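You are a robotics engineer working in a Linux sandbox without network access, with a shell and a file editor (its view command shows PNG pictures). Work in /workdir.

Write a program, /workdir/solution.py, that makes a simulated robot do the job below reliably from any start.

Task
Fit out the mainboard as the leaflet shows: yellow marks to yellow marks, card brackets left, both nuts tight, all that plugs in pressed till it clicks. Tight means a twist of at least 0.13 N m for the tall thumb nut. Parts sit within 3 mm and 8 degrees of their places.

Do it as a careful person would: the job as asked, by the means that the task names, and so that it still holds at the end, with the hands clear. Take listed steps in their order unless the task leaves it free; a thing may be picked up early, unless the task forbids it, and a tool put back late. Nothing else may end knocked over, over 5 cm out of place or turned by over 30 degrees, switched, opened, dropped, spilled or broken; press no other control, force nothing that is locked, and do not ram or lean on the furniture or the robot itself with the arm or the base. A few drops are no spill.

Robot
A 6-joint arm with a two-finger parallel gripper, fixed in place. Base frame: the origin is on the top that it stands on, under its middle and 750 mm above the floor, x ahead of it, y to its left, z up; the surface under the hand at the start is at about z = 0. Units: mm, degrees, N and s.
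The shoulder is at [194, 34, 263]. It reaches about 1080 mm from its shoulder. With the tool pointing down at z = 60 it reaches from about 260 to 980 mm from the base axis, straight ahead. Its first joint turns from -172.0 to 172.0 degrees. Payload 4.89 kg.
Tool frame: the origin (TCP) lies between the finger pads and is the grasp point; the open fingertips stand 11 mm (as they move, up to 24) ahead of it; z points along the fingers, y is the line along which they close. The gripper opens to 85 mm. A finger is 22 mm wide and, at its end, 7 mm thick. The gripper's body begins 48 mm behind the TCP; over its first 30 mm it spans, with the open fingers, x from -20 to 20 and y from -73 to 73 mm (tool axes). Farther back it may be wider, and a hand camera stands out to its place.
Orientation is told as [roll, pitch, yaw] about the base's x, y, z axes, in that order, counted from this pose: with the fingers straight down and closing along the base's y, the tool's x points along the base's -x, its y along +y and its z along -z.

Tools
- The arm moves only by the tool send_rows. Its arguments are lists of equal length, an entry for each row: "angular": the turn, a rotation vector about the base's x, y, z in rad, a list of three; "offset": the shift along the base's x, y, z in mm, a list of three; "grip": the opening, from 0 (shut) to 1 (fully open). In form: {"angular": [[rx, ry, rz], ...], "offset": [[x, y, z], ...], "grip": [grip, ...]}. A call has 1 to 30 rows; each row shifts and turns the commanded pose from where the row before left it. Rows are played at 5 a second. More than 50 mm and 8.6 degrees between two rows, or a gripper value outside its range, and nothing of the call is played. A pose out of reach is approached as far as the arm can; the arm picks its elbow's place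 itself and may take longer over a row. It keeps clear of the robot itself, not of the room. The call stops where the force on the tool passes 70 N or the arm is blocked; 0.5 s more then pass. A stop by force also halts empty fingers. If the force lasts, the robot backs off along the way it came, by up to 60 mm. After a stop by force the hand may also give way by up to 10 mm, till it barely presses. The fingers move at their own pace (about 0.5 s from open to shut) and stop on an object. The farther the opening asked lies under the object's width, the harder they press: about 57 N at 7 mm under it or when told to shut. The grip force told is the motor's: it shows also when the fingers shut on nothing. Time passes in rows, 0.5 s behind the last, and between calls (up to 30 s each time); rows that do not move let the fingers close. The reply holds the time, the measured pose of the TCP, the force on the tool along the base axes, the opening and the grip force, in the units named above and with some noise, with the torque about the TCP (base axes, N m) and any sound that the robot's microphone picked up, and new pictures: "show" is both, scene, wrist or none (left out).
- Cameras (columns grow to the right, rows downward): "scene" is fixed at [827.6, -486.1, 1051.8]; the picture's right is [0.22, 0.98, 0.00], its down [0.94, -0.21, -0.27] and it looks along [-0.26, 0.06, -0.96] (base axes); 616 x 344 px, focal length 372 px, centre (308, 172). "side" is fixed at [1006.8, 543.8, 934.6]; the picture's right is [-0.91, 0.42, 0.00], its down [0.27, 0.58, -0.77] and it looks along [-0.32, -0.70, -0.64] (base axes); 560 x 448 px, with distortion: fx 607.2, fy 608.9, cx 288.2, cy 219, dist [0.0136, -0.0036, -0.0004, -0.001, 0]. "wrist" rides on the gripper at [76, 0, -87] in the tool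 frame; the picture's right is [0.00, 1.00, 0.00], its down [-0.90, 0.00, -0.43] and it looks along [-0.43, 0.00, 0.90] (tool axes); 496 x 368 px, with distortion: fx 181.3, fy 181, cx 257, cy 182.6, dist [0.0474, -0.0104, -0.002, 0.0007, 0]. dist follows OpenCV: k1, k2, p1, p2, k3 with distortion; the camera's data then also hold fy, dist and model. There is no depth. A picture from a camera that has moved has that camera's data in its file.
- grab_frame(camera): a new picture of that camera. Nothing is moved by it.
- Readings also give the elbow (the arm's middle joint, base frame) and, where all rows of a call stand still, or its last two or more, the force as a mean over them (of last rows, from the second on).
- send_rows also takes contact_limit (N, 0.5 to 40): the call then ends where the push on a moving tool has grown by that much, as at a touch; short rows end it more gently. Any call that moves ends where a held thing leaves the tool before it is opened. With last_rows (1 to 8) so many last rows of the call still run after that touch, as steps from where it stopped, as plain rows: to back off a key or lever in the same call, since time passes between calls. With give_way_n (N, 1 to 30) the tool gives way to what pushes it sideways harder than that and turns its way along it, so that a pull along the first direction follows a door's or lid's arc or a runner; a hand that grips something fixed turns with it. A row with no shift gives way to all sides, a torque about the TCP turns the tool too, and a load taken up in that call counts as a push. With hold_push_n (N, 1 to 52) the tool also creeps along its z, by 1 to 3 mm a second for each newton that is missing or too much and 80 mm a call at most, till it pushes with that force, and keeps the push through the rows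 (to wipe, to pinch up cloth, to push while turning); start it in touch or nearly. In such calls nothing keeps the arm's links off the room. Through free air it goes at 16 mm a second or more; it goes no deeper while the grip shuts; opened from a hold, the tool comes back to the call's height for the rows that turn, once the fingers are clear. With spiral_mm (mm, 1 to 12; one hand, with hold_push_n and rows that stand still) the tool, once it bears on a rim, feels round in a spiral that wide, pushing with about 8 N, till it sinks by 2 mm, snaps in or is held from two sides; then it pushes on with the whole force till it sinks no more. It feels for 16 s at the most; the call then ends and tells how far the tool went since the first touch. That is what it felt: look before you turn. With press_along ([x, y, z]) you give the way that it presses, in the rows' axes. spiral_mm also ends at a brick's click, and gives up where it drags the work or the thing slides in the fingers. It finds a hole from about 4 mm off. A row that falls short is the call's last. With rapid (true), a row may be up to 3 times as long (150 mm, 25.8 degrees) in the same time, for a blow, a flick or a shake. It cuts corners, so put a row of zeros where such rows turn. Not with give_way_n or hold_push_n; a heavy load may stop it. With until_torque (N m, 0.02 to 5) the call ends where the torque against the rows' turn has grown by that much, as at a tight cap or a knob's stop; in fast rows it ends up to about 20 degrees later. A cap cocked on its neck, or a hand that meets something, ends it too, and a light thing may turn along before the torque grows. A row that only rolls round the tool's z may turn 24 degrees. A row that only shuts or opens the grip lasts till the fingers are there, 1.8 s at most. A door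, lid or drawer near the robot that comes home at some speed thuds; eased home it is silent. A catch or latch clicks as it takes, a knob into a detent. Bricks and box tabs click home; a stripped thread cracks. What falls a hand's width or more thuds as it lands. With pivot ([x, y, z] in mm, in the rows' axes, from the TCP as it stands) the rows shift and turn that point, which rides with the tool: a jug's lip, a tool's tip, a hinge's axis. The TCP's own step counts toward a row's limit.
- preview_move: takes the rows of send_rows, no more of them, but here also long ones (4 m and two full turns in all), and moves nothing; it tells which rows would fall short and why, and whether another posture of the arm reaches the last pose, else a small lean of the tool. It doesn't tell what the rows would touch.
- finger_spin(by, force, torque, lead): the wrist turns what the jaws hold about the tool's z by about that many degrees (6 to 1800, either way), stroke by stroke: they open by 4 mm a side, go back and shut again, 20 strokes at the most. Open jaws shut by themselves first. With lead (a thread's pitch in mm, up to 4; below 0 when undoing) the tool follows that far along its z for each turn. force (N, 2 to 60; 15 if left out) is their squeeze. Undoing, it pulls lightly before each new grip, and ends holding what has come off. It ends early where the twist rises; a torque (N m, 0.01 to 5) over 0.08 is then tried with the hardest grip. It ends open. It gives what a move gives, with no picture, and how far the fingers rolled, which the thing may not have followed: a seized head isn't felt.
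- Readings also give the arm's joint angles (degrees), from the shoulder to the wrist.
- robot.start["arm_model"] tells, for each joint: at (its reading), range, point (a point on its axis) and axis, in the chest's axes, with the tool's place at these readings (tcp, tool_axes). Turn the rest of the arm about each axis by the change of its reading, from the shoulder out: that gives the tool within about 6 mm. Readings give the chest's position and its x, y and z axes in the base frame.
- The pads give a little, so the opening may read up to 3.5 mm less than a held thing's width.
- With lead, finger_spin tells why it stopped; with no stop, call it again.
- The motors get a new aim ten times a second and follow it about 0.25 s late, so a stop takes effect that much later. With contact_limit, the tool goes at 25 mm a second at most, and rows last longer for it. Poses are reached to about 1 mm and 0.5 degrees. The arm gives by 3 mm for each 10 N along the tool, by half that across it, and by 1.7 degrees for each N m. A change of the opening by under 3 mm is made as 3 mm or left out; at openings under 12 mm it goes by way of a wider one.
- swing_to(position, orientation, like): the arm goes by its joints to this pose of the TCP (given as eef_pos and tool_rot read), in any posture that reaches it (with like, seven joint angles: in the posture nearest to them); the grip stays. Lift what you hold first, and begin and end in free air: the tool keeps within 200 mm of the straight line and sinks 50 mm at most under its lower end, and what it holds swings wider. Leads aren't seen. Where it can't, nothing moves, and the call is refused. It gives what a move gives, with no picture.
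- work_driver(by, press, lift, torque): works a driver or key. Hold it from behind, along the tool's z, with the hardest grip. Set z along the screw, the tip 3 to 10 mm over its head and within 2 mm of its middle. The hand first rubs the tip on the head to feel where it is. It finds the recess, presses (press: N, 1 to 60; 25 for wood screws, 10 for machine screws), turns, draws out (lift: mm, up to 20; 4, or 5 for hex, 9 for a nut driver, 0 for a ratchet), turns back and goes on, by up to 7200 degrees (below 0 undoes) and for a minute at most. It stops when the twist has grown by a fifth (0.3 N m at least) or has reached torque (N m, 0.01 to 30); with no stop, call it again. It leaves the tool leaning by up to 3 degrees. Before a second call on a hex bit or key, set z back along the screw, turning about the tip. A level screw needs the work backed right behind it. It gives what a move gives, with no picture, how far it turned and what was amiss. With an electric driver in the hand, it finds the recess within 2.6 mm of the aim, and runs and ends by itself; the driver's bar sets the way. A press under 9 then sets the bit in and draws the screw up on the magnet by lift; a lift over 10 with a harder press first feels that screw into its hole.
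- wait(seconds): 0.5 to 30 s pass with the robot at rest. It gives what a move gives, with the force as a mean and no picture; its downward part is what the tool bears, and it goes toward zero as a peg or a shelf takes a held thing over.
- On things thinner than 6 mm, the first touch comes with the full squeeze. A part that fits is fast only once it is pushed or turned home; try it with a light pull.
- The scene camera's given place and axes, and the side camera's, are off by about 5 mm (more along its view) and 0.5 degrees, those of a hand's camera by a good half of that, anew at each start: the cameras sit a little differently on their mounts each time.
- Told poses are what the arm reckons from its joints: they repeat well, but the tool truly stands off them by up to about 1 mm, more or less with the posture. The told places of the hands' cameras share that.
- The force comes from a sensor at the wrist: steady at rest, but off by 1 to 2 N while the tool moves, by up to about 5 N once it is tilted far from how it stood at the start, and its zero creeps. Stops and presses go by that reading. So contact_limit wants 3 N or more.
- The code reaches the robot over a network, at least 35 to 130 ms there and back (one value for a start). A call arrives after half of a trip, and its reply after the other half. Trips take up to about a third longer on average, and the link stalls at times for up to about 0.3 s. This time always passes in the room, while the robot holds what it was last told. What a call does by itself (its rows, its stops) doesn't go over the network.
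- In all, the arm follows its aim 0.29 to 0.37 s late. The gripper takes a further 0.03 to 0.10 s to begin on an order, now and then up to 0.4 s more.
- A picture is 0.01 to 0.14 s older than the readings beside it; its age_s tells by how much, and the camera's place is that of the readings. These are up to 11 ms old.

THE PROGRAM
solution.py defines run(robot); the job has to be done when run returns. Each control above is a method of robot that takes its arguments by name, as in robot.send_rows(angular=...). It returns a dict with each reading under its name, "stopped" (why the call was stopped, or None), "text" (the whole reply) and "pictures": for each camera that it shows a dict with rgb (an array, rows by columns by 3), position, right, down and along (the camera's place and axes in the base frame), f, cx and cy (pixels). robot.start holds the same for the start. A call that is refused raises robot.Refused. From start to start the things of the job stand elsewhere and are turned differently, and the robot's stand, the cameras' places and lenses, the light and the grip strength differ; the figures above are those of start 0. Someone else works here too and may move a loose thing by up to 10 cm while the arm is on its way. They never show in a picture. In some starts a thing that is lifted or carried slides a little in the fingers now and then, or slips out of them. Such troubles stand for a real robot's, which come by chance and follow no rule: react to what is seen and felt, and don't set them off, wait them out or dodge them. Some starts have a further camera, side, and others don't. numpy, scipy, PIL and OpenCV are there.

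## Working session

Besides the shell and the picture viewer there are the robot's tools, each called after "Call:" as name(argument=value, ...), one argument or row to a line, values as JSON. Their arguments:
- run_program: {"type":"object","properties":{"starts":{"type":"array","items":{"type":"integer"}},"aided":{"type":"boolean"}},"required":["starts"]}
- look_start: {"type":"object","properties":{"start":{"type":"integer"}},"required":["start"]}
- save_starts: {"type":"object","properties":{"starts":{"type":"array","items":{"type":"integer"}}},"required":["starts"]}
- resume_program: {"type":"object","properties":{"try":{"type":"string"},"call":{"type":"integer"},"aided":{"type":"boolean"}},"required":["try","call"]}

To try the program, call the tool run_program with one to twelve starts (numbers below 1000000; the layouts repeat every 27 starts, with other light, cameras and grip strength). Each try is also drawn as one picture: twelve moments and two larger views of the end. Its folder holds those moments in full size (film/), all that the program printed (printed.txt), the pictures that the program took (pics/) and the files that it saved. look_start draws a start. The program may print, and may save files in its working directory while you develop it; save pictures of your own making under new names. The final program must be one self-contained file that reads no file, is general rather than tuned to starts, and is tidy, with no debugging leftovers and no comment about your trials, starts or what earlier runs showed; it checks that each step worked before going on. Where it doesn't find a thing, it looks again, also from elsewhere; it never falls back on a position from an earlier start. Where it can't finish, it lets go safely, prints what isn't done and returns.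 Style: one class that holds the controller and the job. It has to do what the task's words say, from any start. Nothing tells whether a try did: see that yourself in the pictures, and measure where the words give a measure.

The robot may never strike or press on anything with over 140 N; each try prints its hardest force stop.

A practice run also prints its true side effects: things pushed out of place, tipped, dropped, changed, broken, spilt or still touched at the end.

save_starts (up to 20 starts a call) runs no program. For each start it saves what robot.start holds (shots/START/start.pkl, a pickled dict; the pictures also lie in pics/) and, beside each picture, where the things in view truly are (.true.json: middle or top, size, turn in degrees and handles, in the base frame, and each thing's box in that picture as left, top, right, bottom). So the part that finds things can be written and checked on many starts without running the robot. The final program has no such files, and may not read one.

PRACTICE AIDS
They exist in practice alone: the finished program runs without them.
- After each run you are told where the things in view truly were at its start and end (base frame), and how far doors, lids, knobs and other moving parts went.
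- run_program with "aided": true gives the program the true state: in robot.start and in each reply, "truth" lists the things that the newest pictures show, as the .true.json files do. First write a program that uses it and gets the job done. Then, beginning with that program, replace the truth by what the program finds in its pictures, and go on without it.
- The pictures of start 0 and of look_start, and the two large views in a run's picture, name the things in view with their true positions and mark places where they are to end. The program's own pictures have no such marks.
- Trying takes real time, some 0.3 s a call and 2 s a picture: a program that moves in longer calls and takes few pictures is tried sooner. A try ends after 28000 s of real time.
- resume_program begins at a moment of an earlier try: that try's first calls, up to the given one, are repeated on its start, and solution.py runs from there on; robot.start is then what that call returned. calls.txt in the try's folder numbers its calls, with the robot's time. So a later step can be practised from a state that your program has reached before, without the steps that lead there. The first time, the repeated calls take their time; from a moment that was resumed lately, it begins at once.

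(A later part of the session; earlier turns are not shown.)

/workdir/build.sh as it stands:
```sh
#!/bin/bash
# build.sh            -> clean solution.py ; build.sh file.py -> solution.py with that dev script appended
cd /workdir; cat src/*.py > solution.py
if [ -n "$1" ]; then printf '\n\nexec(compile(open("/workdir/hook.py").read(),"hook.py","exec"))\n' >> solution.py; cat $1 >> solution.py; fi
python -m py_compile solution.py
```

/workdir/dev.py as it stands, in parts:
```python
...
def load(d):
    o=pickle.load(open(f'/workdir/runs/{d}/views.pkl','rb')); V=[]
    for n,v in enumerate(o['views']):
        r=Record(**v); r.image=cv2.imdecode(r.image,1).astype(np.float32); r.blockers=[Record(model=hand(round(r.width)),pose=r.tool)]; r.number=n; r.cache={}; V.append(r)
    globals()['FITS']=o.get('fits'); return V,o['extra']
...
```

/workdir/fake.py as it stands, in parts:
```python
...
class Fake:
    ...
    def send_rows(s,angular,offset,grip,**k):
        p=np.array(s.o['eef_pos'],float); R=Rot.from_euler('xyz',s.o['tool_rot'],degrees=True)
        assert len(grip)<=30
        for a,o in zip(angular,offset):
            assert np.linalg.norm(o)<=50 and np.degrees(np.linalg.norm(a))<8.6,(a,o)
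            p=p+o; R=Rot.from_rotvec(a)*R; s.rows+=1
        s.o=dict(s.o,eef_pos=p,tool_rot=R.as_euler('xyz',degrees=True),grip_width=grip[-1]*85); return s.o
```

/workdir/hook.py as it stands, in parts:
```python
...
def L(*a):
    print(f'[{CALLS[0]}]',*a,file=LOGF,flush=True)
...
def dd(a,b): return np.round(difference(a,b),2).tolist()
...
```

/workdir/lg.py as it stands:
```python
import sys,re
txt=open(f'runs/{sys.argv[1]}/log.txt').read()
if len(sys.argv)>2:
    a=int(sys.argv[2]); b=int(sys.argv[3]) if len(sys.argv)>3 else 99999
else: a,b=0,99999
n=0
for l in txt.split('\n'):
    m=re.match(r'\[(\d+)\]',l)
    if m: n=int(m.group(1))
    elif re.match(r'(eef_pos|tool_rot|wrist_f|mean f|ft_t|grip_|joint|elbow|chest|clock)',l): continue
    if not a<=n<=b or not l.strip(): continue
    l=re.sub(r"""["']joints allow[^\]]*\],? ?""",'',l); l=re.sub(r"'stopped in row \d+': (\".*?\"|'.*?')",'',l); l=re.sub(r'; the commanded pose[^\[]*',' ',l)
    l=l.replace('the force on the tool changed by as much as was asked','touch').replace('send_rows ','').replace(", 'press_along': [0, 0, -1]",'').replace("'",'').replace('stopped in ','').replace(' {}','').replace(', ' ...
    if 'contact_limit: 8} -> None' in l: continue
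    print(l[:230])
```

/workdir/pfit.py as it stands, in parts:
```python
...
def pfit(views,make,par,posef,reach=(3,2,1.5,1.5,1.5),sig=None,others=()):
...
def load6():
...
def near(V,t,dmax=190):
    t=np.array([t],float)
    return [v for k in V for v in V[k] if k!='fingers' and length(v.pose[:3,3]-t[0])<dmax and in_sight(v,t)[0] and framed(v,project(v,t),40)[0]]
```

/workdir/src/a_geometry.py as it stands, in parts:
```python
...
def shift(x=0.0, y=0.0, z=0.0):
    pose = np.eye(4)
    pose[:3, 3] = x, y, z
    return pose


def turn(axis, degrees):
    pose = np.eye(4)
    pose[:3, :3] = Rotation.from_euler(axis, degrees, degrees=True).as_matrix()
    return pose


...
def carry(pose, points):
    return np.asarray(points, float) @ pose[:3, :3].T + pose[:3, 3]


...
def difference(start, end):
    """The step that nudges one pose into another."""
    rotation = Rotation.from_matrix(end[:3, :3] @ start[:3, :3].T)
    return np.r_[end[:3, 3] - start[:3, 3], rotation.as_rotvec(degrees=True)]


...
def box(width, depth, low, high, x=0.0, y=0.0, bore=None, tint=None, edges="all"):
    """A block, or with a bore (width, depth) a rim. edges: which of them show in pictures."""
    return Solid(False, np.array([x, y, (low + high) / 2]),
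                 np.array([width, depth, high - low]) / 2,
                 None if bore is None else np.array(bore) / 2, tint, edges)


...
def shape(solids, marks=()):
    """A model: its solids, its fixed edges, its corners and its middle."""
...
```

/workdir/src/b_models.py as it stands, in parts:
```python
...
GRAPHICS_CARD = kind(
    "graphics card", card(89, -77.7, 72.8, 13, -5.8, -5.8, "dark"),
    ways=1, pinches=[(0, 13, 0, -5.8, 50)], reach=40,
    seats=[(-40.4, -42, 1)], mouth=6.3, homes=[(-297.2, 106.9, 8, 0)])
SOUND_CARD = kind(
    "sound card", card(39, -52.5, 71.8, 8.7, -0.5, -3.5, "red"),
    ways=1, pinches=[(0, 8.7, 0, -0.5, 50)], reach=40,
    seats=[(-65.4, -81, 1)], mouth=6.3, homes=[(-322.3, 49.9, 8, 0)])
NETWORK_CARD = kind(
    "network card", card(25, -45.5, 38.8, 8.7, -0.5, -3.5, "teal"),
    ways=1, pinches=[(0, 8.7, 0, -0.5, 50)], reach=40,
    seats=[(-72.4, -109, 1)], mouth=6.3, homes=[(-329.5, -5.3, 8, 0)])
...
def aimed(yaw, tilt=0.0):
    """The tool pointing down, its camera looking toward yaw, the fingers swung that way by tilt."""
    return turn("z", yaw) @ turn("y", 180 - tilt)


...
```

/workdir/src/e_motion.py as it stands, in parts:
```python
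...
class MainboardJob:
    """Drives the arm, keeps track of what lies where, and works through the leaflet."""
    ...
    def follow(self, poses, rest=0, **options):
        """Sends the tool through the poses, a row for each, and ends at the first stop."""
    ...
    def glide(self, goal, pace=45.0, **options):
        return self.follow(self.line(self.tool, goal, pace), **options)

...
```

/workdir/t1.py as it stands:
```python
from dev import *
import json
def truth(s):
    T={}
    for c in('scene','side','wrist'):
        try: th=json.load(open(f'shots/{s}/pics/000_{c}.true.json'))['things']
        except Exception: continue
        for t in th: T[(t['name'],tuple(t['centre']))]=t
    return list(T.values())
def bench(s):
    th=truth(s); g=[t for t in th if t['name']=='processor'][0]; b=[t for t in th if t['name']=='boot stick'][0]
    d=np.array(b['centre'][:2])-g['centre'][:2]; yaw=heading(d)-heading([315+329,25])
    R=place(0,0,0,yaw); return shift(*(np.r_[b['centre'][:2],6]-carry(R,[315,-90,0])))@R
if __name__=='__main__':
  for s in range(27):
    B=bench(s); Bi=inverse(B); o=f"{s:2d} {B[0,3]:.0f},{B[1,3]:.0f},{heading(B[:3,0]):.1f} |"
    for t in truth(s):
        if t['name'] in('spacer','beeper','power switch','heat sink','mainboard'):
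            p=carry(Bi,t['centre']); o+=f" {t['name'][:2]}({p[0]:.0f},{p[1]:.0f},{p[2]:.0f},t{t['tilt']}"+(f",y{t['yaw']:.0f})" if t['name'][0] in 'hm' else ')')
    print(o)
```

View /workdir/v/a.png

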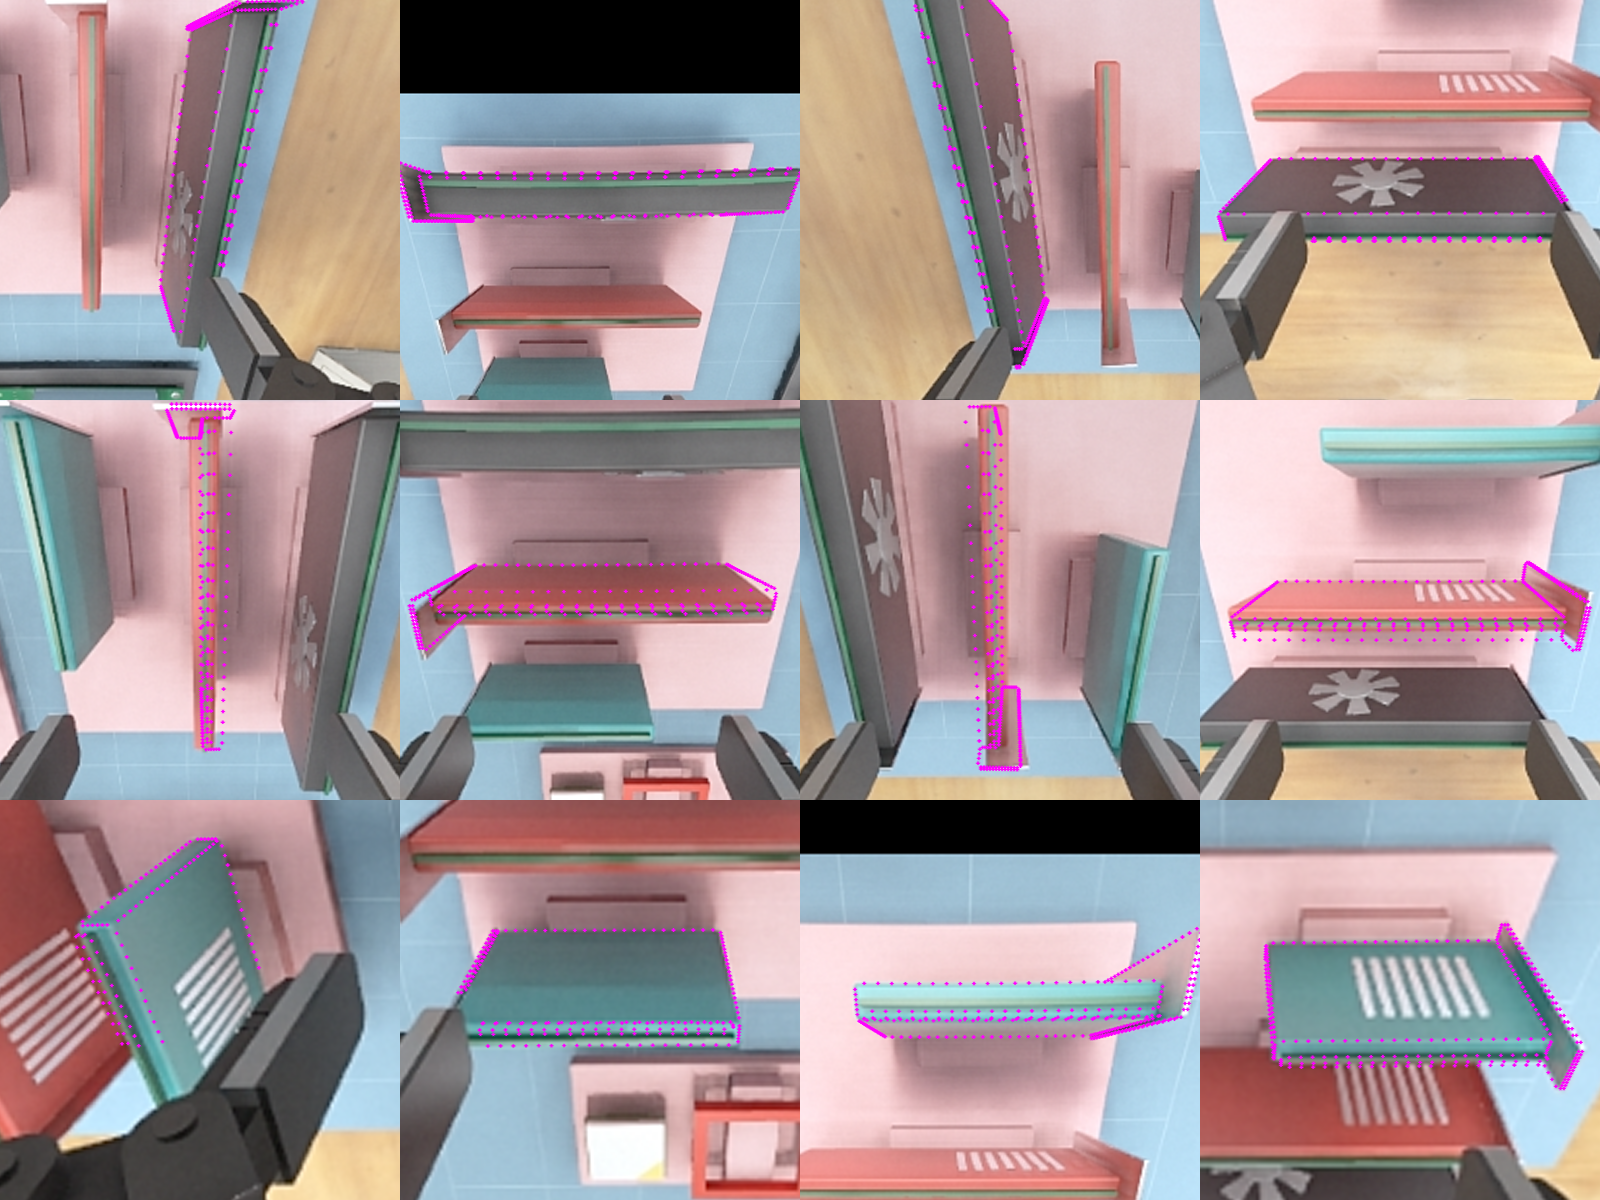

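```bash
cd /workdir && cat > /tmp/a.py <<'E'
from pfit import *
import dev
V=load6()
for k in V:
    for v in V[k]: v.blockers=[Record(model=m,pose=p) for m,p in v.blockers]
from t1 import bench
B=bench(6)
R,_=load('010_start0'); F=dev.FITS
def make(p):
    return shape([box(p.r-p.l,p.t,p.lo,p.hi,(p.l+p.r)/2,p.m), box(p.pr-p.l,1.6,p.hi,p.ph,(p.l+p.pr)/2), box(1,18,p.bl,p.bh,p.l-.7,p.by)])
ims=[]
for K,t,m,Y in((GRAPHICS_CARD,14.7,-3.5,105),(SOUND_CARD,8.7,-.5,50),(NETWORK_CARD,8.7,-.5,-5)):
    s=K.model.solids[1]; l=s.middle[0]-s.half[0]; r=s.middle[0]+s.half[0]
    H=B@shift(K.homes[0][0,3],Y,8); vs=near(V,carry(H,(0,0,50)),230); print(K.name,len(vs))
    for rx in (0,1.5,3):
      par=dict(x=0,y=0,rx=rx,rz=0,ry=0,l=l,r=r,t=t,m=m,lo=8,hi=63,pr=r-2,ph=66,bl=8,bh=76,by=-4)
      M,P=pfit(vs,make,par,lambda p:H@shift(p.x,p.y,0)@turn('xyz',(p.rx,p.ry,p.rz)),reach=(3,2,1.5,1.5,1.5),sig=dict(l=.01,ry=.5,t=.2,y=.3,hi=.3))
E
OMP_NUM_THREADS=1 python /tmp/a.py
```

```text
graphics card 6
score 0.69  x=0.43 y=1.16 rx=0.74 rz=-0.10 ry=-0.43 l=-77.70 r=71.92 t=14.48 m=-5.15 lo=8.27(±0.3) hi=62.64 pr=70.80(±2.0) ph=64.31 bl=8.55(±1.2) bh=76.05 by=-5.83
score 0.74  x=0.25 y=0.09 rx=1.32 rz=-0.05 ry=-0.21 l=-77.70 r=71.87 t=14.62 m=-3.71 lo=7.86(±0.3) hi=63.16 pr=70.62(±0.3) ph=66.43 bl=8.24(±1.3) bh=76.04 by=-4.20
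score 0.72  x=0.33 y=0.13 rx=1.20 rz=-0.08 ry=-0.29 l=-77.70 r=71.87 t=14.58 m=-3.82 lo=7.93(±0.3) hi=62.96 pr=70.80(±2.0) ph=62.96 bl=8.39(±1.2) bh=76.07 by=-4.39
sound card 6
score 0.46  x=-0.03 y=0.42 rx=0.15 rz=-0.06 ry=-0.09 l=-52.50 r=72.24 t=8.51 m=-0.15 lo=4.31(±0.6) hi=63.09 pr=70.16(±0.7) ph=64.97 bl=7.93(±0.7) bh=75.47 by=-7.32
score 0.69  x=0.10 y=1.13 rx=2.30 rz=0.06 ry=-0.18 l=-52.50 r=71.95 t=8.71 m=-2.33 lo=8.09(±0.4) hi=63.06 pr=70.41(±0.8) ph=65.35 bl=8.49(±0.8) bh=75.80 by=-5.80
score 0.75  x=-0.01 y=-0.31 rx=2.68 rz=0.04 ry=-0.08 l=-52.50 r=71.93 t=8.68 m=-0.55 lo=7.81(±0.4) hi=63.19 pr=70.65(±0.6) ph=66.53 bl=8.25(±0.9) bh=75.73 by=-4.05
network card 8
score 0.65  x=0.17 y=1.46 rx=2.02 rz=-0.18 ry=-0.20 l=-45.50 r=39.26 t=8.15 m=-2.71 lo=7.96(±0.3) hi=63.10 pr=37.35(±0.4) ph=65.79 bl=8.15(±0.7) bh=75.75 by=-6.74
score 0.67  x=0.17 y=0.77 rx=2.51 rz=-0.10 ry=-0.14 l=-45.50 r=39.25 t=8.67 m=-2.00 lo=8.41(±0.3) hi=62.89 pr=37.84(±0.3) ph=66.40 bl=8.15(±0.8) bh=75.86 by=-5.52
score 0.71  x=0.35 y=-0.60 rx=2.65 rz=0.01 ry=-0.31 l=-45.50 r=39.08 t=8.69 m=-0.43 lo=8.52(±0.3) hi=63.30 pr=37.55(±0.3) ph=66.70 bl=8.55(±0.8) bh=75.91 by=-3.93
```

```bash
cd /workdir && head -3 runs/010_start0/calls.txt | cut -c1-200; awk 'NR>=1 && NR<=50' runs/010_start0/calls.txt | cut -c1-90 | tr '\n' '|' | cut -c1-3000; echo; sed -n '340,392p' runs/010_start0/calls.txt | cut -c1-100; python lg.py 010_start0 340 392
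```

```text
1 0.9 s send_rows
2 5.7 s send_rows
3 6.6 s send_rows
1 0.9 s send_rows|2 5.7 s send_rows|3 6.6 s send_rows|4 11.9 s send_rows|5 14.7 s send_rows|6 15.6 s send_rows|7 18.9 s send_rows|8 19.9 s send_rows|9 23.1 s send_rows|10 24.0 s send_rows|11 27.4 s send_rows|12 28.3 s send_rows|13 31.5 s send_rows|14 32.4 s send_rows|15 37.8 s send_rows|16 38.8 s send_rows|17 40.9 s send_rows|18 41.9 s send_rows|19 44.0 s send_rows|20 45.0 s send_rows|21 47.2 s send_rows|22 48.1 s send_rows|23 50.3 s send_rows|24 51.2 s send_rows|25 53.4 s send_rows|26 54.4 s send_rows|27 56.7 s send_rows|28 57.6 s send_rows|29 59.8 s send_rows|30 60.8 s send_rows|31 62.9 s send_rows|32 63.9 s send_rows|33 66.2 s send_rows|34 67.2 s send_rows|35 69.3 s send_rows|36 70.3 s send_rows|37 72.5 s send_rows|38 73.4 s send_rows|39 80.2 s send_rows|40 81.2 s send_rows|41 82.1 s send_rows|42 88.9 s send_rows|43 89.9 s send_rows|44 90.8 s send_rows|45 93.0 s send_rows|46 94.0 s send_rows|47 105.6 s send_rows|48 106.5 s send_rows|49 108.3 s send_rows|50 109.2 s send_rows|

340 774.0 s send_rows
341 775.0 s send_rows
342 776.2 s send_rows
343 777.4 s send_rows
344 778.5 s send_rows
345 779.7 s send_rows
346 781.5 s send_rows
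347 783.8 s send_rows
348 786.2 s send_rows
349 788.5 s send_rows
350 790.9 s send_rows
351 791.9 s send_rows
352 794.2 s send_rows
353 795.6 s send_rows
354 801.7 s send_rows
355 802.6 s send_rows
356 804.1 s send_rows
357 805.2 s send_rows
358 806.4 s send_rows
359 807.5 s send_rows
360 811.5 s send_rows
361 812.6 s send_rows
362 813.8 s send_rows
363 815.0 s send_rows
364 816.7 s send_rows
365 818.1 s send_rows
366 820.5 s send_rows
367 821.4 s send_rows
368 822.8 s send_rows
369 824.0 s send_rows
370 825.2 s send_rows
371 826.3 s send_rows
372 827.9 s send_rows
373 829.5 s send_rows
374 830.8 s send_rows
375 838.7 s send_rows
376 839.7 s send_rows
377 841.1 s send_rows
378 842.2 s send_rows
379 843.4 s send_rows
380 844.5 s send_rows
381 848.5 s send_rows
382 849.6 s send_rows
383 850.8 s send_rows
384 851.9 s send_rows
385 853.7 s send_rows
386 855.0 s send_rows
387 859.9 s send_rows
388 860.8 s send_rows
389 862.2 s send_rows
390 864.1 s send_rows
391 865.7 s send_rows
392 867.0 s send_rows
[341]   fit 76 memory stick v [68] score 0.77 seen 203  [0.21,-0.01,-0.03,-0.1,0.86,-0.01] lean 1.0
[341]   fit 77 board v [68] score 0.72 seen 1415  [0.04,0.49,0.07,-0.02,0.02,0.01] lean 0.0
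[346] {contact_limit: 5} -> row 6: touch [449.2,-344.0,73.0] F [2.1,-0.5,-1.6] T [0.01,0.21,0.01] w 6.7 56.0
[346]    contact True height 3.22 [-0.34,-0.11,3.22,-0.18,-0.06,-0.21]
[346] 
[347] {hold_push_n: 10} -> None [449.4,-344.0,71.1] F [0.1,2.2,8.2] T [0.09,0.25,0.02] w 6.7 56.3 {mean force: [0.1,1.98,8.38],}
[347]    push 10 height 1.32 [-0.14,-0.11,1.32,-0.08,-0.06,-0.2]
[348] {hold_push_n: 20} -> None [450.0,-344.2,67.8] F [-0.8,4.2,18.7] T [0.16,0.65,0.0] w 6.7 55.9 {mean force: [-0.19,3.71,16.55],heard: snap}
[348]    push 20 height -1.98 [0.46,-0.31,-1.98,0.02,0.54,-0.2]
[349] {hold_push_n: 35} -> None [449.9,-344.3,67.7] F [-3.7,7.2,34.4] T [0.34,0.64,0.0] w 6.7 56.8 {mean force: [-3.34,7.19,32.75],}
[349]    push 35 height -2.08 [0.36,-0.41,-2.08,0.02,0.44,-0.2]
[350] {hold_push_n: 50} -> None [449.8,-344.4,67.6] F [-4.3,8.3,48.9] T [0.34,0.46,0.01] w 6.7 56.7 {mean force: [-4.53,8.6,47.59],}
[350]    push 50 height -2.18 [0.26,-0.51,-2.18,-0.18,-0.06,-0.21]
[353] STATE 353 1592s
[353] ===== coin cell
[353] > pick coin cell at [-208.2 -115.4   19.5] lean 0 tilt 0 area 12
[355]   search 78 coin cell v [69] score 0.63 seen 90 merit 0.68 e0.37 c0.72 [-0.34,0.15,-0.06,0.01,0.04,0.0] lean 0.0
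[365] > mount_part tilt 0 w 19.5
[367]   fit 79 coin cell v [70] score 0.49 seen 107  [0.97,0.1,0.16,0.05,-0.16,0.0] lean 0.3
[367]   fit 80 board v [70] score 0.69 seen 2257  [0.37,0.19,0.07,0.01,0.01,0.04] lean 0.0
[372] {contact_limit: 5} -> row 5: touch [601.2,-371.6,51.6] F [1.6,0.4,0.4] T [-0.05,0.17,0.01] w 19.5 33.4
[372]    contact True height 1.84 [-0.19,-0.3,1.84,-0.06,0.11,0.16]
[372] 
[374] STATE 374 1651s
[374] ===== chipset cooler
[374] > pick chipset cooler at [ 395.9 -156.     8.9] lean 180 tilt 45 area 210
[376]   search 81 chipset cooler v [71] score 0.79 seen 164 merit 0.72 e0.28 c0.77 [0.7,0.59,0.02,-0.03,0.02,-0.38] lean 179.7
[386] > set_down at [ 392.  -160.1   17.2] lean 90 w 30.1
[388]   fit 82 chipset cooler v [72] score 0.47 seen 194  [0.12,0.57,1.12,0.14,-0.04,0.07] lean 89.9
[390] {contact_limit: 3.5} -> row 5: touch [660.8,-21.6,30.7] F [3.9,-0.5,0.1] T [0.14,0.37,0.43] w 30.1 43.8
[392] > inspect chipset cooler at [ 400.3 -160.    17.7] lean 90
```

```bash
cd /workdir && grep -n -B6 -A1 "left the tool" runs/010_start0/log.txt | cut -c1-260 | grep -v "contact_limit': 8" | head -60; grep -c "left the tool" runs/010_start6/log.txt; cat runs/010_start0/printed.txt | head
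```

```text
59-[94] STATE 94 254s
60-[94] ===== processor
61-[94] > pick processor at [-329.  -115.3   20.3] lean 2 tilt 3 area 19
62-[96]   search 47 processor v [44] score 0.65 seen 321 merit 0.70 e0.35 c0.78 [-0.13, 0.1, 0.04, -0.3, -0.09, -0.27] lean 1.8
64-[106] > mount_part tilt 5 w 37.6
65:[107] send_rows {} -> stopped in row 15: the held thing left the tool; the commanded pose is now the measured one [442.2, -401.4, 70.0] F [0.9, -0.5, 0.7] T [0.04, 0.12, -0.01] w 28.5 0.0 {"joints allow a turn about the tool's z of": [50.0, -290.0], 'stoppe
66-[107] SETBACK the move was stopped
--
310-[392] > inspect chipset cooler at [ 400.3 -160.    17.7] lean 90
311-[398]   search 83 chipset cooler v [73, 74, 75] score 0.72 seen 592 merit 0.77 e0.42 c0.81 [0.65, -0.96, -2.84, -0.65, -0.16, -0.01] lean 90.4
312-[398] > pick chipset cooler at [ 399.4 -160.7   14.9] lean 90 tilt 45 area 229
313-[400]   search 84 chipset cooler v [76] score 0.54 seen 208 merit 0.60 e0.30 c0.74 [0.23, 0.49, 0.04, -0.08, -0.01, 0.18] lean 90.5
315-[410] > set_down at [ 400. -160.    0.] lean 0 w 30.1
316:[411] send_rows {} -> stopped in row 23: the held thing left the tool; the commanded pose is now the measured one [650.5, -4.7, 56.0] F [3.4, -0.2, 0.5] T [0.04, 0.35, -0.01] w 23.2 0.0 {"joints allow a turn about the tool's z of": [190.0, -160.0], 'stoppe
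317-[411] SETBACK the move was stopped
--
369-[482] > inspect power switch at [419.9 -59.4   9.5] lean 0
370-[488]   search 93 power switch v [86, 87, 88] score 0.68 seen 538 merit 0.73 e0.41 c0.73 [0.31, -0.09, 0.87, 1.21, 1.5, 0.18] lean 2.1
371-[488] > pick power switch at [419.8 -59.7  10.4] lean 2 tilt 2 area 154
372-[490]   search 94 power switch v [89] score 0.72 seen 140 merit 0.73 e0.38 c0.71 [-0.17, 0.01, -0.0, 0.02, -0.01, 0.14] lean 2.1
374-[500] > mount_part tilt 0 w 16.0
375:[501] send_rows {} -> stopped in row 14: the held thing left the tool; the commanded pose is now the measured one [587.8, -111.9, 74.1] F [1.9, 1.1, -0.4] T [-0.16, 0.24, -0.03] w 9.1 0.0 {"joints allow a turn about the tool's z of": [180.0, -160.0], 'stop
376-[501] SETBACK the move was stopped
0
```

```bash
cd /workdir
cat > x3.py <<'E'
def run(robot):
    j=MainboardJob(robot)
    def show(t,g): print(f'{t:22s}',dd(g,j.tool),np.round(j.force,1),round(j.clock,1))
    n=j.note
    def note(r): j.clock=r['clock']; return n(r)
    j.note=note
    for g in (shift(520,-380,160)@aimed(180),shift(640,-200,140)@aimed(90),shift(450,-430,160)@aimed(270)):
        j.glide(g); show('arrive',g)
        j.follow([],rest=1); show('zero',g)
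        j.follow([],rest=3); show('zero',g)
        for k in range(3): j.glide(g); show('correct',g)
        g=shift(0.4,-0.3,0)@g; j.glide(g); show('small',g)
        j.glide(g); show('correct',g)
        g=shift(z=-10)@g; j.glide(g,10); show('down10',g)
        j.glide(g); show('correct',g)
        for k in range(2):
            g=shift(z=-4)@g; j.glide(g,2,contact_limit=5); show('feel4',g)
        g=shift(z=-30)@g; j.glide(g,5,contact_limit=8); show('feel30',g)
E
./build.sh x3.py
```

```text
(no output)
```

Call:
run_program(
  starts=[6],
)

```text
start 6: the program ran to its end; ended at 59 s after 40 calls; force stops 0; side effects: none; picture: runs/011_start6/film.png
truly, at the start (base frame, mm): mainboard middle [546.0, -400.0, 28.0], turned 90.0 degrees; processor middle [661.0, -729.0, 26.0], turned -180.0 degrees; socket frame middle [661.0, -670.0, 27.0], turned 90.0 degrees; heat sink middle [731.0, -490.0, 22.0], turned -180.0 degrees; spacer middle [392.0, -191.0, 13.0], turned 153.0 degrees; spacer middle [646.0, -231.0, 13.0], turned -70.0 degrees; memory stick middle [501.0, -157.0, 32.0], turned 90.0 degrees; memory stick middle [501.0, -119.0, 32.0], turned 90.0 degrees; memory stick middle [501.0, -81.0, 32.0], turned 90.0 degrees; memory stick middle [501.0, -43.0, 32.0], turned 90.0 degrees; graphics card middle [446.0, -701.0, 52.0], turned 90.0 degrees; sound card middle [502.0, -713.0, 52.0], turned 90.0 degrees; network card middle [557.0, -733.0, 52.0], turned 90.0 degrees; beeper middle [390.0, -98.0, 13.0], turned 138.0 degrees; power switch middle [671.0, -128.0, 13.0], turned 173.0 degrees; boot stick middle [636.0, -85.0, 36.0], turned 90.0 degrees
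truly, at the end (base frame, mm): mainboard middle [546.0, -400.0, 28.0], turned 90.0 degrees; processor middle [661.0, -729.0, 26.0], turned -180.0 degrees; socket frame middle [661.0, -670.0, 27.0], turned 90.0 degrees; heat sink middle [731.0, -490.0, 22.0], turned -180.0 degrees; spacer middle [392.0, -191.0, 13.0], turned 153.0 degrees; spacer middle [646.0, -231.0, 13.0], turned -70.0 degrees; memory stick middle [501.0, -157.0, 32.0], turned 90.0 degrees; memory stick middle [501.0, -119.0, 32.0], turned 90.0 degrees; memory stick middle [501.0, -81.0, 32.0], turned 90.0 degrees; memory stick middle [501.0, -43.0, 32.0], turned 90.0 degrees; graphics card middle [446.0, -701.0, 52.0], turned 90.0 degrees; sound card middle [502.0, -713.0, 52.0], turned 90.0 degrees; network card middle [557.0, -733.0, 52.0], turned 90.0 degrees; beeper middle [390.0, -98.0, 13.0], turned 138.0 degrees; power switch middle [671.0, -128.0, 13.0], turned 173.0 degrees; boot stick middle [636.0, -85.0, 36.0], turned 90.0 degrees
.1
correct                [-0.1, -0.6, 0.2, 0.0, 0.0, 0.0] [0.2 0.2 0.9] 12.0
down10                 [0.2, 0.7, 0.1, 0.0, 0.0, 0.0] [-0.5  1.   0.2] 13.2
correct                [0.1, 0.7, 0.2, 0.0, 0.0, 0.0] [-0.4  1.   0.2] 14.1
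feel4                  [-0.3, -0.5, -0.4, 0.1, -0.0, 0.0] [-0.1  0.1  0.7] 15.4
feel4                  [0.5, -0.1, -0.2, 0.1, -0.0, 0.0] [0.2 0.6 0.2] 16.5
feel30                 [-0.6, -0.8, -0.2, 0.0, 0.0, 0.0] [0.  0.4 0.1] 18.5
arrive                 [-2.0, 1.1, 1.8, -0.2, 0.4, 0.1] [ 0.   0.5 -0.4] 26.5
zero                   [-2.0, 1.1, 1.9, -0.2, 0.3, 0.1] [ 0.1  0.3 -0.8] 27.4
zero                   [-2.0, 1.1, 1.9, -0.2, 0.3, 0.1] [ 0.2  0.3 -0.5] 28.8
correct                [0.9, 0.3, -0.2, 0.1, -0.1, 0.1] [-0.3  0.8 -0.8] 29.7
correct                [-0.2, -0.4, -0.5, 0.1, -0.1, 0.1] [-0.4  0.7 -1.1] 30.6
correct                [0.1, -0.3, 0.6, 0.1, -0.1, -0.4] [-0.6  0.7 -0.9] 31.6
small                  [-0.4, 0.1, -0.5, -0.2, 0.3, 0.1] [-0.6  0.8 -0.1] 32.5
correct                [0.4, 0.5, 0.5, 0.0, -0.1, 0.1] [0.  0.3 0. ] 33.4
down10                 [-0.1, -0.2, -0.3, 0.0, -0.1, 0.1] [-0.5  1.   0.5] 34.5
correct                [-0.2, -0.3, 0.2, 0.0, -0.1, 0.1] [-0.3  0.9  0.6] 35.5
feel4                  [-0.2, -0.3, 0.3, -0.2, 0.3, -0.4] [0.8 0.7 0.7] 36.8
feel4                  [0.6, 0.5, 0.0, 0.1, -0.1, 0.1] [-1.2  0.6 -0.2] 38.1
feel30                 [-0.1, -0.1, 0.1, 0.0, -0.1, 0.1] [-0.9  0.7 -0.3] 40.2
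arrive                 [0.5, 0.7, 0.0, -0.3, -0.2, -0.2] [-0.5  0.5 -0.7] 45.4
zero                   [0.6, 0.7, -0.1, -0.3, -0.2, -0.2] [-0.3  0.3 -0.4] 46.3
zero                   [0.6, 0.7, -0.1, -0.3, -0.2, -0.1] [-0.4  0.4 -0.3] 47.6
correct                [-0.3, 0.3, 0.0, 0.1, -0.0, -0.1] [-0.2  0.  -0.3] 48.6
correct                [-0.2, 0.3, 0.1, 0.1, -0.0, -0.1] [ 0.   0.4 -0.3] 49.5
correct                [0.2, -0.6, 0.0, 0.1, -0.0, -0.1] [ 0.2 -0.1  0.2] 50.4
small                  [-0.1, -0.3, 0.0, -0.1, 0.5, 0.4] [-0.7  1.  -0.7] 51.3
correct                [0.9, 0.1, -0.1, -0.3, -0.2, -0.2] [-1.1  0.2 -0.7] 52.3
down10                 [-0.7, 0.6, 0.4, 0.1, -0.0, -0.2] [0.  0.  0.6] 53.2
correct                [-0.1, -0.1, -0.8, 0.1, 0.0, 0.4] [-0.5 -0.3  0.4] 54.1
feel4                  [-0.2, -0.2, 0.5, 0.1, -0.0, -0.2] [0.4 0.1 0.1] 55.2
feel4                  [0.7, 0.0, -0.6, 0.1, -0.0, -0.1] [ 0.   0.  -0.4] 56.6
feel30                 [0.1, -0.2, 0.5, -0.3, -0.2, 0.4] [0.  0.  0.5] 58.5
```

```bash
cd /workdir && cat > x3.py <<'E'
def run(robot):
    j=MainboardJob(robot)
    g=shift(520,-380,160)@aimed(180); j.glide(g); j.follow([],rest=2); g=j.tool; c=np.zeros(6)
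    def go(*rows,**k):
        nonlocal c
        rows=np.array([np.r_[r,np.zeros(6-len(r))] for r in rows]); c=c+rows.sum(0)
        j.note(robot.send_rows(angular=np.radians(rows[:,3:]).tolist(),offset=rows[:,:3].tolist(),grip=[1]*len(rows),**k)); m=difference(g,j.tool)
        L(np.round(c,2).tolist(),'meas',np.round(m,2).tolist(),'err',np.round(m-c,2).tolist())
    for k in range(10): go([.25,0,0])
    for k in range(8): go([0,0,-.3])
    for d in (1.3,2.7,5.4,10.3,-20.6,3.45,-3.2,7.7,-7.5): go([0,d,0])
    for d in (1.3,2.7,5.4,-10.3,3.45,-3.2): go([0,0,d])
    for k in range(5): go([0,0,0,0,0,.2])
    for d in (1.3,-2.7,5.4,-4.2): go([0,0,0,0,0,d])
    go(*[[30,20,0]]*4); go(*[[-30,-20,0]]*4); go(*[[0,0,0,0,0,8]]*10); go(*[[0,0,0,0,0,-8]]*10)
    go(*[[0,0,-2]]*10,contact_limit=5); go(*[[0,0,-2]]*10,contact_limit=5);  go(*[[0,0,20]]*2)
    for k in range(4): go([3.3,2.1,0],[-3.1,-2.1,0])
E
./build.sh x3.py
```

```text
(no output)
```

Call:
run_program(
  starts=[6],
)

```text
start 6: the program ran to its end; ended at 65 s after 55 calls; force stops 0; side effects: none; picture: runs/012_start6/film.png
truly, at the start (base frame, mm): mainboard middle [546.0, -400.0, 28.0], turned 90.0 degrees; processor middle [661.0, -729.0, 26.0], turned -180.0 degrees; socket frame middle [661.0, -670.0, 27.0], turned 90.0 degrees; heat sink middle [731.0, -490.0, 22.0], turned -180.0 degrees; spacer middle [392.0, -191.0, 13.0], turned 153.0 degrees; spacer middle [646.0, -231.0, 13.0], turned -70.0 degrees; memory stick middle [501.0, -157.0, 32.0], turned 90.0 degrees; memory stick middle [501.0, -119.0, 32.0], turned 90.0 degrees; memory stick middle [501.0, -81.0, 32.0], turned 90.0 degrees; memory stick middle [501.0, -43.0, 32.0], turned 90.0 degrees; graphics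 card middle [446.0, -701.0, 52.0], turned 90.0 degrees; sound card middle [502.0, -713.0, 52.0], turned 90.0 degrees; network card middle [557.0, -733.0, 52.0], turned 90.0 degrees; beeper middle [390.0, -98.0, 13.0], turned 138.0 degrees; power switch middle [671.0, -128.0, 13.0], turned 173.0 degrees; boot stick middle [636.0, -85.0, 36.0], turned 90.0 degrees
truly, at the end (base frame, mm): mainboard middle [546.0, -400.0, 28.0], turned 90.0 degrees; processor middle [661.0, -729.0, 26.0], turned -180.0 degrees; socket frame middle [661.0, -670.0, 27.0], turned 90.0 degrees; heat sink middle [731.0, -490.0, 22.0], turned -180.0 degrees; spacer middle [392.0, -191.0, 13.0], turned 153.0 degrees; spacer middle [646.0, -231.0, 13.0], turned -70.0 degrees; memory stick middle [501.0, -157.0, 32.0], turned 90.0 degrees; memory stick middle [501.0, -119.0, 32.0], turned 90.0 degrees; memory stick middle [501.0, -81.0, 32.0], turned 90.0 degrees; memory stick middle [501.0, -43.0, 32.0], turned 90.0 degrees; graphics card middle [446.0, -701.0, 52.0], turned 90.0 degrees; sound card middle [502.0, -713.0, 52.0], turned 90.0 degrees; network card middle [557.0, -733.0, 52.0], turned 90.0 degrees; beeper middle [390.0, -98.0, 13.0], turned 138.0 degrees; power switch middle [671.0, -128.0, 13.0], turned 173.0 degrees; boot stick middle [636.0, -85.0, 36.0], turned 90.0 degrees
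```

```bash
cd /workdir && cut -c5- runs/012_start6/log.txt | sed 's/, /,/g; s/\.0,/,/g'
```

```text
[0.25,0,0,0,0,0.0] meas [0,0,-0.1,0,0,0.0] err [-0.25,0,-0.1,0,0,0.0]
[0.5,0,0,0,0,0.0] meas [0,0,-0.1,0,0,0.0] err [-0.5,0,-0.1,0,0,0.0]
[0.75,0,0,0,0,0.0] meas [0,0,-0.1,0,0,0.0] err [-0.75,0,-0.1,0,0,0.0]
[1,0,0,0,0,0.0] meas [1.2,-0.2,-0.2,0.1,0,-0.0] err [0.2,-0.2,-0.2,0.1,0,-0.0]
[1.25,0,0,0,0,0.0] meas [1,-0.3,0,0,0,0.0] err [-0.25,-0.3,0,0,0,0.0]
[1.5,0,0,0,0,0.0] meas [1,-0.3,-0.1,0,0,0.0] err [-0.5,-0.3,-0.1,0,0,0.0]
[1.75,0,0,0,0,0.0] meas [1,-0.3,-0.1,0,0,0.0] err [-0.75,-0.3,-0.1,0,0,0.0]
[2,0,0,0,0,0.0] meas [1.8,0.3,-0.3,0,0,0.0] err [-0.2,0.3,-0.3,0,0,0.0]
[2.25,0,0,0,0,0.0] meas [1.9,0.4,-0.3,0.1,0,-0.0] err [-0.35,0.4,-0.3,0.1,0,-0.0]
[2.5,0,0,0,0,0.0] meas [1.9,0.4,-0.3,0,0,0.0] err [-0.6,0.4,-0.3,0,0,0.0]
[2.5,0,-0.3,0,0,0.0] meas [1.9,0.4,-0.3,0,0,0.0] err [-0.6,0.4,0,0,0,0.0]
[2.5,0,-0.6,0,0,0.0] meas [1.9,0.4,-0.3,0,0,0.0] err [-0.6,0.4,0.3,0,0,0.0]
[2.5,0,-0.9,0,0,0.0] meas [1.9,0.4,-0.3,0,0,0.0] err [-0.6,0.4,0.6,0,0,0.0]
[2.5,0,-1.2,0,0,0.0] meas [1.7,0.4,-1.2,0.1,0,-0.0] err [-0.8,0.4,0,0.1,0,-0.0]
[2.5,0,-1.5,0,0,0.0] meas [1.7,0.4,-1.1,0,0,0.0] err [-0.8,0.4,0.4,0,0,0.0]
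[2.5,0,-1.8,0,0,0.0] meas [1.7,0.4,-1.1,0,0,0.0] err [-0.8,0.4,0.7,0,0,0.0]
[2.5,0,-2.1,0,0,0.0] meas [1.8,0.2,-2.5,0.1,0,-0.0] err [-0.7,0.2,-0.4,0.1,0,-0.0]
[2.5,0,-2.4,0,0,0.0] meas [1.8,0.2,-2.5,0,0,0.0] err [-0.7,0.2,-0.1,0,0,0.0]
[2.5,1.3,-2.4,0,0,0.0] meas [2.2,1.4,-2.3,0,0,0.0] err [-0.3,0.1,0.1,0,0,0.0]
[2.5,4,-2.4,0,0,0.0] meas [2.2,3.5,-2.3,0,0,0.0] err [-0.3,-0.5,0.1,0,0,0.0]
[2.5,9.4,-2.4,0,0,0.0] meas [1.4,9.3,-2.3,0,0,0.0] err [-1.1,-0.1,0.1,0,0,0.0]
[2.5,19.7,-2.4,0,0,0.0] meas [2.2,19.3,-2.5,0,0,0.0] err [-0.3,-0.4,-0.1,0,0,0.0]
[2.5,-0.9,-2.4,0,0,0.0] meas [2.1,-0.4,-2.6,0.1,0,-0.0] err [-0.4,0.5,-0.2,0.1,0,-0.0]
[2.5,2.55,-2.4,0,0,0.0] meas [2.1,2.8,-2.4,0,0,0.0] err [-0.4,0.25,-0,0,0,0.0]
[2.5,-0.65,-2.4,0,0,0.0] meas [2,-0.8,-2.7,0.1,0,-0.0] err [-0.5,-0.15,-0.3,0.1,0,-0.0]
[2.5,7.05,-2.4,0,0,0.0] meas [2.3,6.7,-2.6,0,0,0.0] err [-0.2,-0.35,-0.2,0,0,0.0]
[2.5,-0.45,-2.4,0,0,0.0] meas [2.1,-0.6,-2.7,0.1,0,-0.0] err [-0.4,-0.15,-0.3,0.1,0,-0.0]
[2.5,-0.45,-1.1,0,0,0.0] meas [1.9,-0.6,-1,0,0,0.0] err [-0.6,-0.15,0.1,0,0,0.0]
[2.5,-0.45,1.6,0,0,0.0] meas [2.1,-0.5,2.1,0,0,0.0] err [-0.4,-0.05,0.5,0,0,0.0]
[2.5,-0.45,7,0,0,0.0] meas [2.1,-0.6,7.2,0.1,0,-0.0] err [-0.4,-0.15,0.2,0.1,0,-0.0]
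[2.5,-0.45,-3.3,0,0,0.0] meas [2.3,-0.7,-3.4,0.1,0,-0.0] err [-0.2,-0.25,-0.1,0.1,0,-0.0]
[2.5,-0.45,0.15,0,0,0.0] meas [2,-0.8,0.4,0,0,0.0] err [-0.5,-0.35,0.25,0,0,0.0]
[2.5,-0.45,-3.05,0,0,0.0] meas [2.2,-0.7,-2.4,0.1,0,-0.0] err [-0.3,-0.25,0.65,0.1,0,-0.0]
[2.5,-0.45,-3.05,0,0,0.2] meas [2.2,-0.7,-2.4,0.1,0,-0.0] err [-0.3,-0.25,0.65,0.1,0,-0.2]
[2.5,-0.45,-3.05,0,0,0.4] meas [2.2,-0.7,-2.5,0.1,0,0.5] err [-0.3,-0.25,0.55,0.1,0,0.1]
[2.5,-0.45,-3.05,0,0,0.6] meas [2.2,-0.7,-2.5,0.1,0,0.5] err [-0.3,-0.25,0.55,0.1,0,-0.1]
[2.5,-0.45,-3.05,0,0,0.8] meas [2.2,-0.7,-2.5,0.1,0,1.0] err [-0.3,-0.25,0.55,0.1,0,0.2]
[2.5,-0.45,-3.05,0,0,1.0] meas [2.2,-0.7,-2.5,0.1,0,1.0] err [-0.3,-0.25,0.55,0.1,0,-0.0]
[2.5,-0.45,-3.05,0,0,2.3] meas [2.2,-0.7,-2.6,0.1,0,2.5] err [-0.3,-0.25,0.45,0.1,0,0.2]
[2.5,-0.45,-3.05,0,0,-0.4] meas [2.2,-0.6,-2.6,0.1,-0,-0.3] err [-0.3,-0.15,0.45,0.1,-0,0.1]
[2.5,-0.45,-3.05,0,0,5.0] meas [2.2,-0.6,-2.7,0.1,0,5.0] err [-0.3,-0.15,0.35,0.1,0,-0.0]
[2.5,-0.45,-3.05,0,0,0.8] meas [2.2,-0.6,-2.8,0.1,0,0.7] err [-0.3,-0.15,0.25,0.1,0,-0.1]
[122.5,79.55,-3.05,0,0,0.8] meas [121.9,79.9,-2.8,-0,0.1,0.7] err [-0.6,0.35,0.25,-0,0.1,-0.1]
[2.5,-0.45,-3.05,0,0,0.8] meas [1.6,-0.4,-3.3,0.1,-0.1,0.7] err [-0.9,0.05,-0.25,0.1,-0.1,-0.1]
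[2.5,-0.45,-3.05,0,0,80.8] meas [1.7,-0.2,-2.9,0.07,-0.08,81.0] err [-0.8,0.25,0.15,0.07,-0.08,0.2]
[2.5,-0.45,-3.05,0,0,0.8] meas [1.7,-0.3,-3.2,0.1,-0.1,0.8] err [-0.8,0.15,-0.15,0.1,-0.1,0.0]
[2.5,-0.45,-23.05,0,0,0.8] meas [1.8,-0.5,-23.3,0.1,-0.1,0.9] err [-0.7,-0.05,-0.25,0.1,-0.1,0.1]
[2.5,-0.45,-43.05,0,0,0.8] meas [1.7,-0.3,-42.6,0.1,0,0.9] err [-0.8,0.15,0.45,0.1,0,0.1]
[2.5,-0.45,-3.05,0,0,0.8] meas [1.6,0,-3.5,0.1,-0.1,0.9] err [-0.9,0.45,-0.45,0.1,-0.1,0.1]
[2.7,-0.45,-3.05,0,0,0.8] meas [2.1,0.3,-3.3,0.1,-0.1,0.9] err [-0.6,0.75,-0.25,0.1,-0.1,0.1]
[2.9,-0.45,-3.05,0,0,0.8] meas [2.4,-0.9,-3.2,0.1,-0.1,0.9] err [-0.5,-0.45,-0.15,0.1,-0.1,0.1]
[3.1,-0.45,-3.05,0,0,0.8] meas [2.2,-0.2,-3.2,0.1,-0.1,0.9] err [-0.9,0.25,-0.15,0.1,-0.1,0.1]
[3.3,-0.45,-3.05,0,0,0.8] meas [2.7,0,-3,0.1,-0.1,0.9] err [-0.6,0.45,0.05,0.1,-0.1,0.1]
```

```bash
cd /workdir
python lg.py 010_start6 0 100 | cut -c1-170 | tail -42; cat t5.py | head -30
```

```text
[74]   search 41 spacer v [12,9,13] score 0.78 seen 208 merit 0.71 e0.37 c0.53 [0.53,-1.07,0.39,-0.16,0.07,-0.01] lean 0.2
[74]   search 42 spacer v [8,13,7] score 0.79 seen 286 merit 0.76 e0.39 c0.66 [-1.07,-1.11,-0.01,0.65,0.68,-0.01] lean 0.9
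[74] > inspect spacer at [208.9 154.1   6.5] lean 1
[80]   search 43 spacer v [35,36,37] score 0.85 seen 342 merit 0.79 e0.44 c0.59 [0.26,-0.13,0.54,-0.82,-0.83,0.0] lean 0.2
[80] > inspect spacer at [ 168.9 -100.     6.9] lean 0
[86]   search 44 spacer v [38,39,40] score 0.83 seen 395 merit 0.76 e0.44 c0.51 [0.07,0.03,-0.06,0.01,-0.18,-0.0] lean 0.2
[86] lost [thumb nut]
[86] STATE 86 238s
[86] ===== processor
[86] SETBACK no way to take it
[87] Traceback (most recent call last):
  File "solution.py",line 1447,in run
    try: j.fit_part(p)
         ~~~~~~~~~~^^^
  File "solution.py",line 1415,in fit_part
    raise Setback("no way to take it")
<run_path>.Setback: no way to take it
During handling of the above exception,another exception occurred:
Traceback (most recent call last):
  File "solution.py",line 1450,in run
    j.opening=max(j.opening,j.width+6); j.rise()
                                        ~~~~~~^^
  File "solution.py",line 1364,in rise
    self.glide(self.lifted(self.tool,self.tool[2,3] + HOVER),15)
    ~~~~~~~~~~^^^^^^^^^^^^^^^^^^^^^^^^^^^^^^^^^^^^^^^^^^^^^^^^^^^^^
  File "solution.py",line 1021,in glide
    return self.follow(self.line(self.tool,goal,pace),**options)
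           ~~~~~~~~~~~^^^^^^^^^^^^^^^^^^^^^^^^^^^^^^^^^^^^^^^^^^^^^
  File "solution.py",line 997,in follow
    reading = self.note(self.robot.send_rows(
                        ~~~~~~~~~~~~~~~~~~~~^
  File "hook.py",line 14,in call
Refused: 1.0729411764705883 is not a number from 0 to 1
from dev import *
CAL=pickle.load(open('cal.pkl','rb')); ims=[]
_s=search
def search(views,model,poses,*a,**k):
    f=_s(views,model,poses,*a,**k); LOG.append((model,f)); return f
import dev; dev.search=search
name=lambda m:[k.name[:5] for k in LEAFLET_ORDER if k.model is m][0]
fm=lambda f:f'{f.merit:.2f}({f.score:.2f},{f.edges:.2f},{f.colours:.2f})'
for d in SURVEYS[int(sys.argv[1]):int(sys.argv[2])]:
    V,x=load(d); mount,B,M=CAL[d]; LOG=[]; t=time.time()
    j=MainboardJob(Record(start=x['start'])); j.furnish(match(make_view(x['start']['pictures']['scene']),BENCH,UP*6,950,12).pose)
    j.look_at=lambda *a:V[0]; j.find_board(); print(d,*[round(f.merit,2) for m,f in LOG],difference(M,j.mat).round(1)[[0,1,5]],difference(B,j.board.pose).round(1)[[0,1,5]],j.gain.round(2),round(time.time()-t,1))
    j.board.pose=B; j.furnish(M); V=V[5:]; LOG=[]
    for v in V: v.pose=v.told@mount; v.image=np.float32(v.image*j.gain)
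    for kind in LEAFLET_ORDER:
        homes = [M @ home for home in kind.homes] or [None] * len(kind.seats)
        j.parts += [Record(kind=kind, model=kind.model, pose=home, seat=None, done=False) for home in homes]
    idf=j.look_for
    def ident(lost,views):
        global LOG
        LOG=[]; t=time.time(); L=list(lost); idf(lost,views); R=sorted(LOG,key=lambda r:-r[1].merit); m=L[0].model
        print('  ',name(m),len(R),f'{time.time()-t:.0f}s',*[('*' if any(p.pose is f.pose for p in L) else '')+fm(f)+f'{carry(inverse(M)@f.pose,m.middle).round().astype(int)}L{lean(f.pose):.0f}' for m,f in R[:len(L)+1]],flush=True)
        for p in L:
            if p.pose is not None: ims.append(label(overlay(nearest(V,centre(p),1)[0],[(m,p.pose)],t=centre(p),half=max(26,m.radius),size=130),f'{d[9:]} {name(m)}'))
    j.look_for=ident; j.take_stock(V); print('  lost',[p.kind.name for p in j.parts if p.pose is None],round(time.time()-t))
grid(ims,14,sys.argv[3])
```

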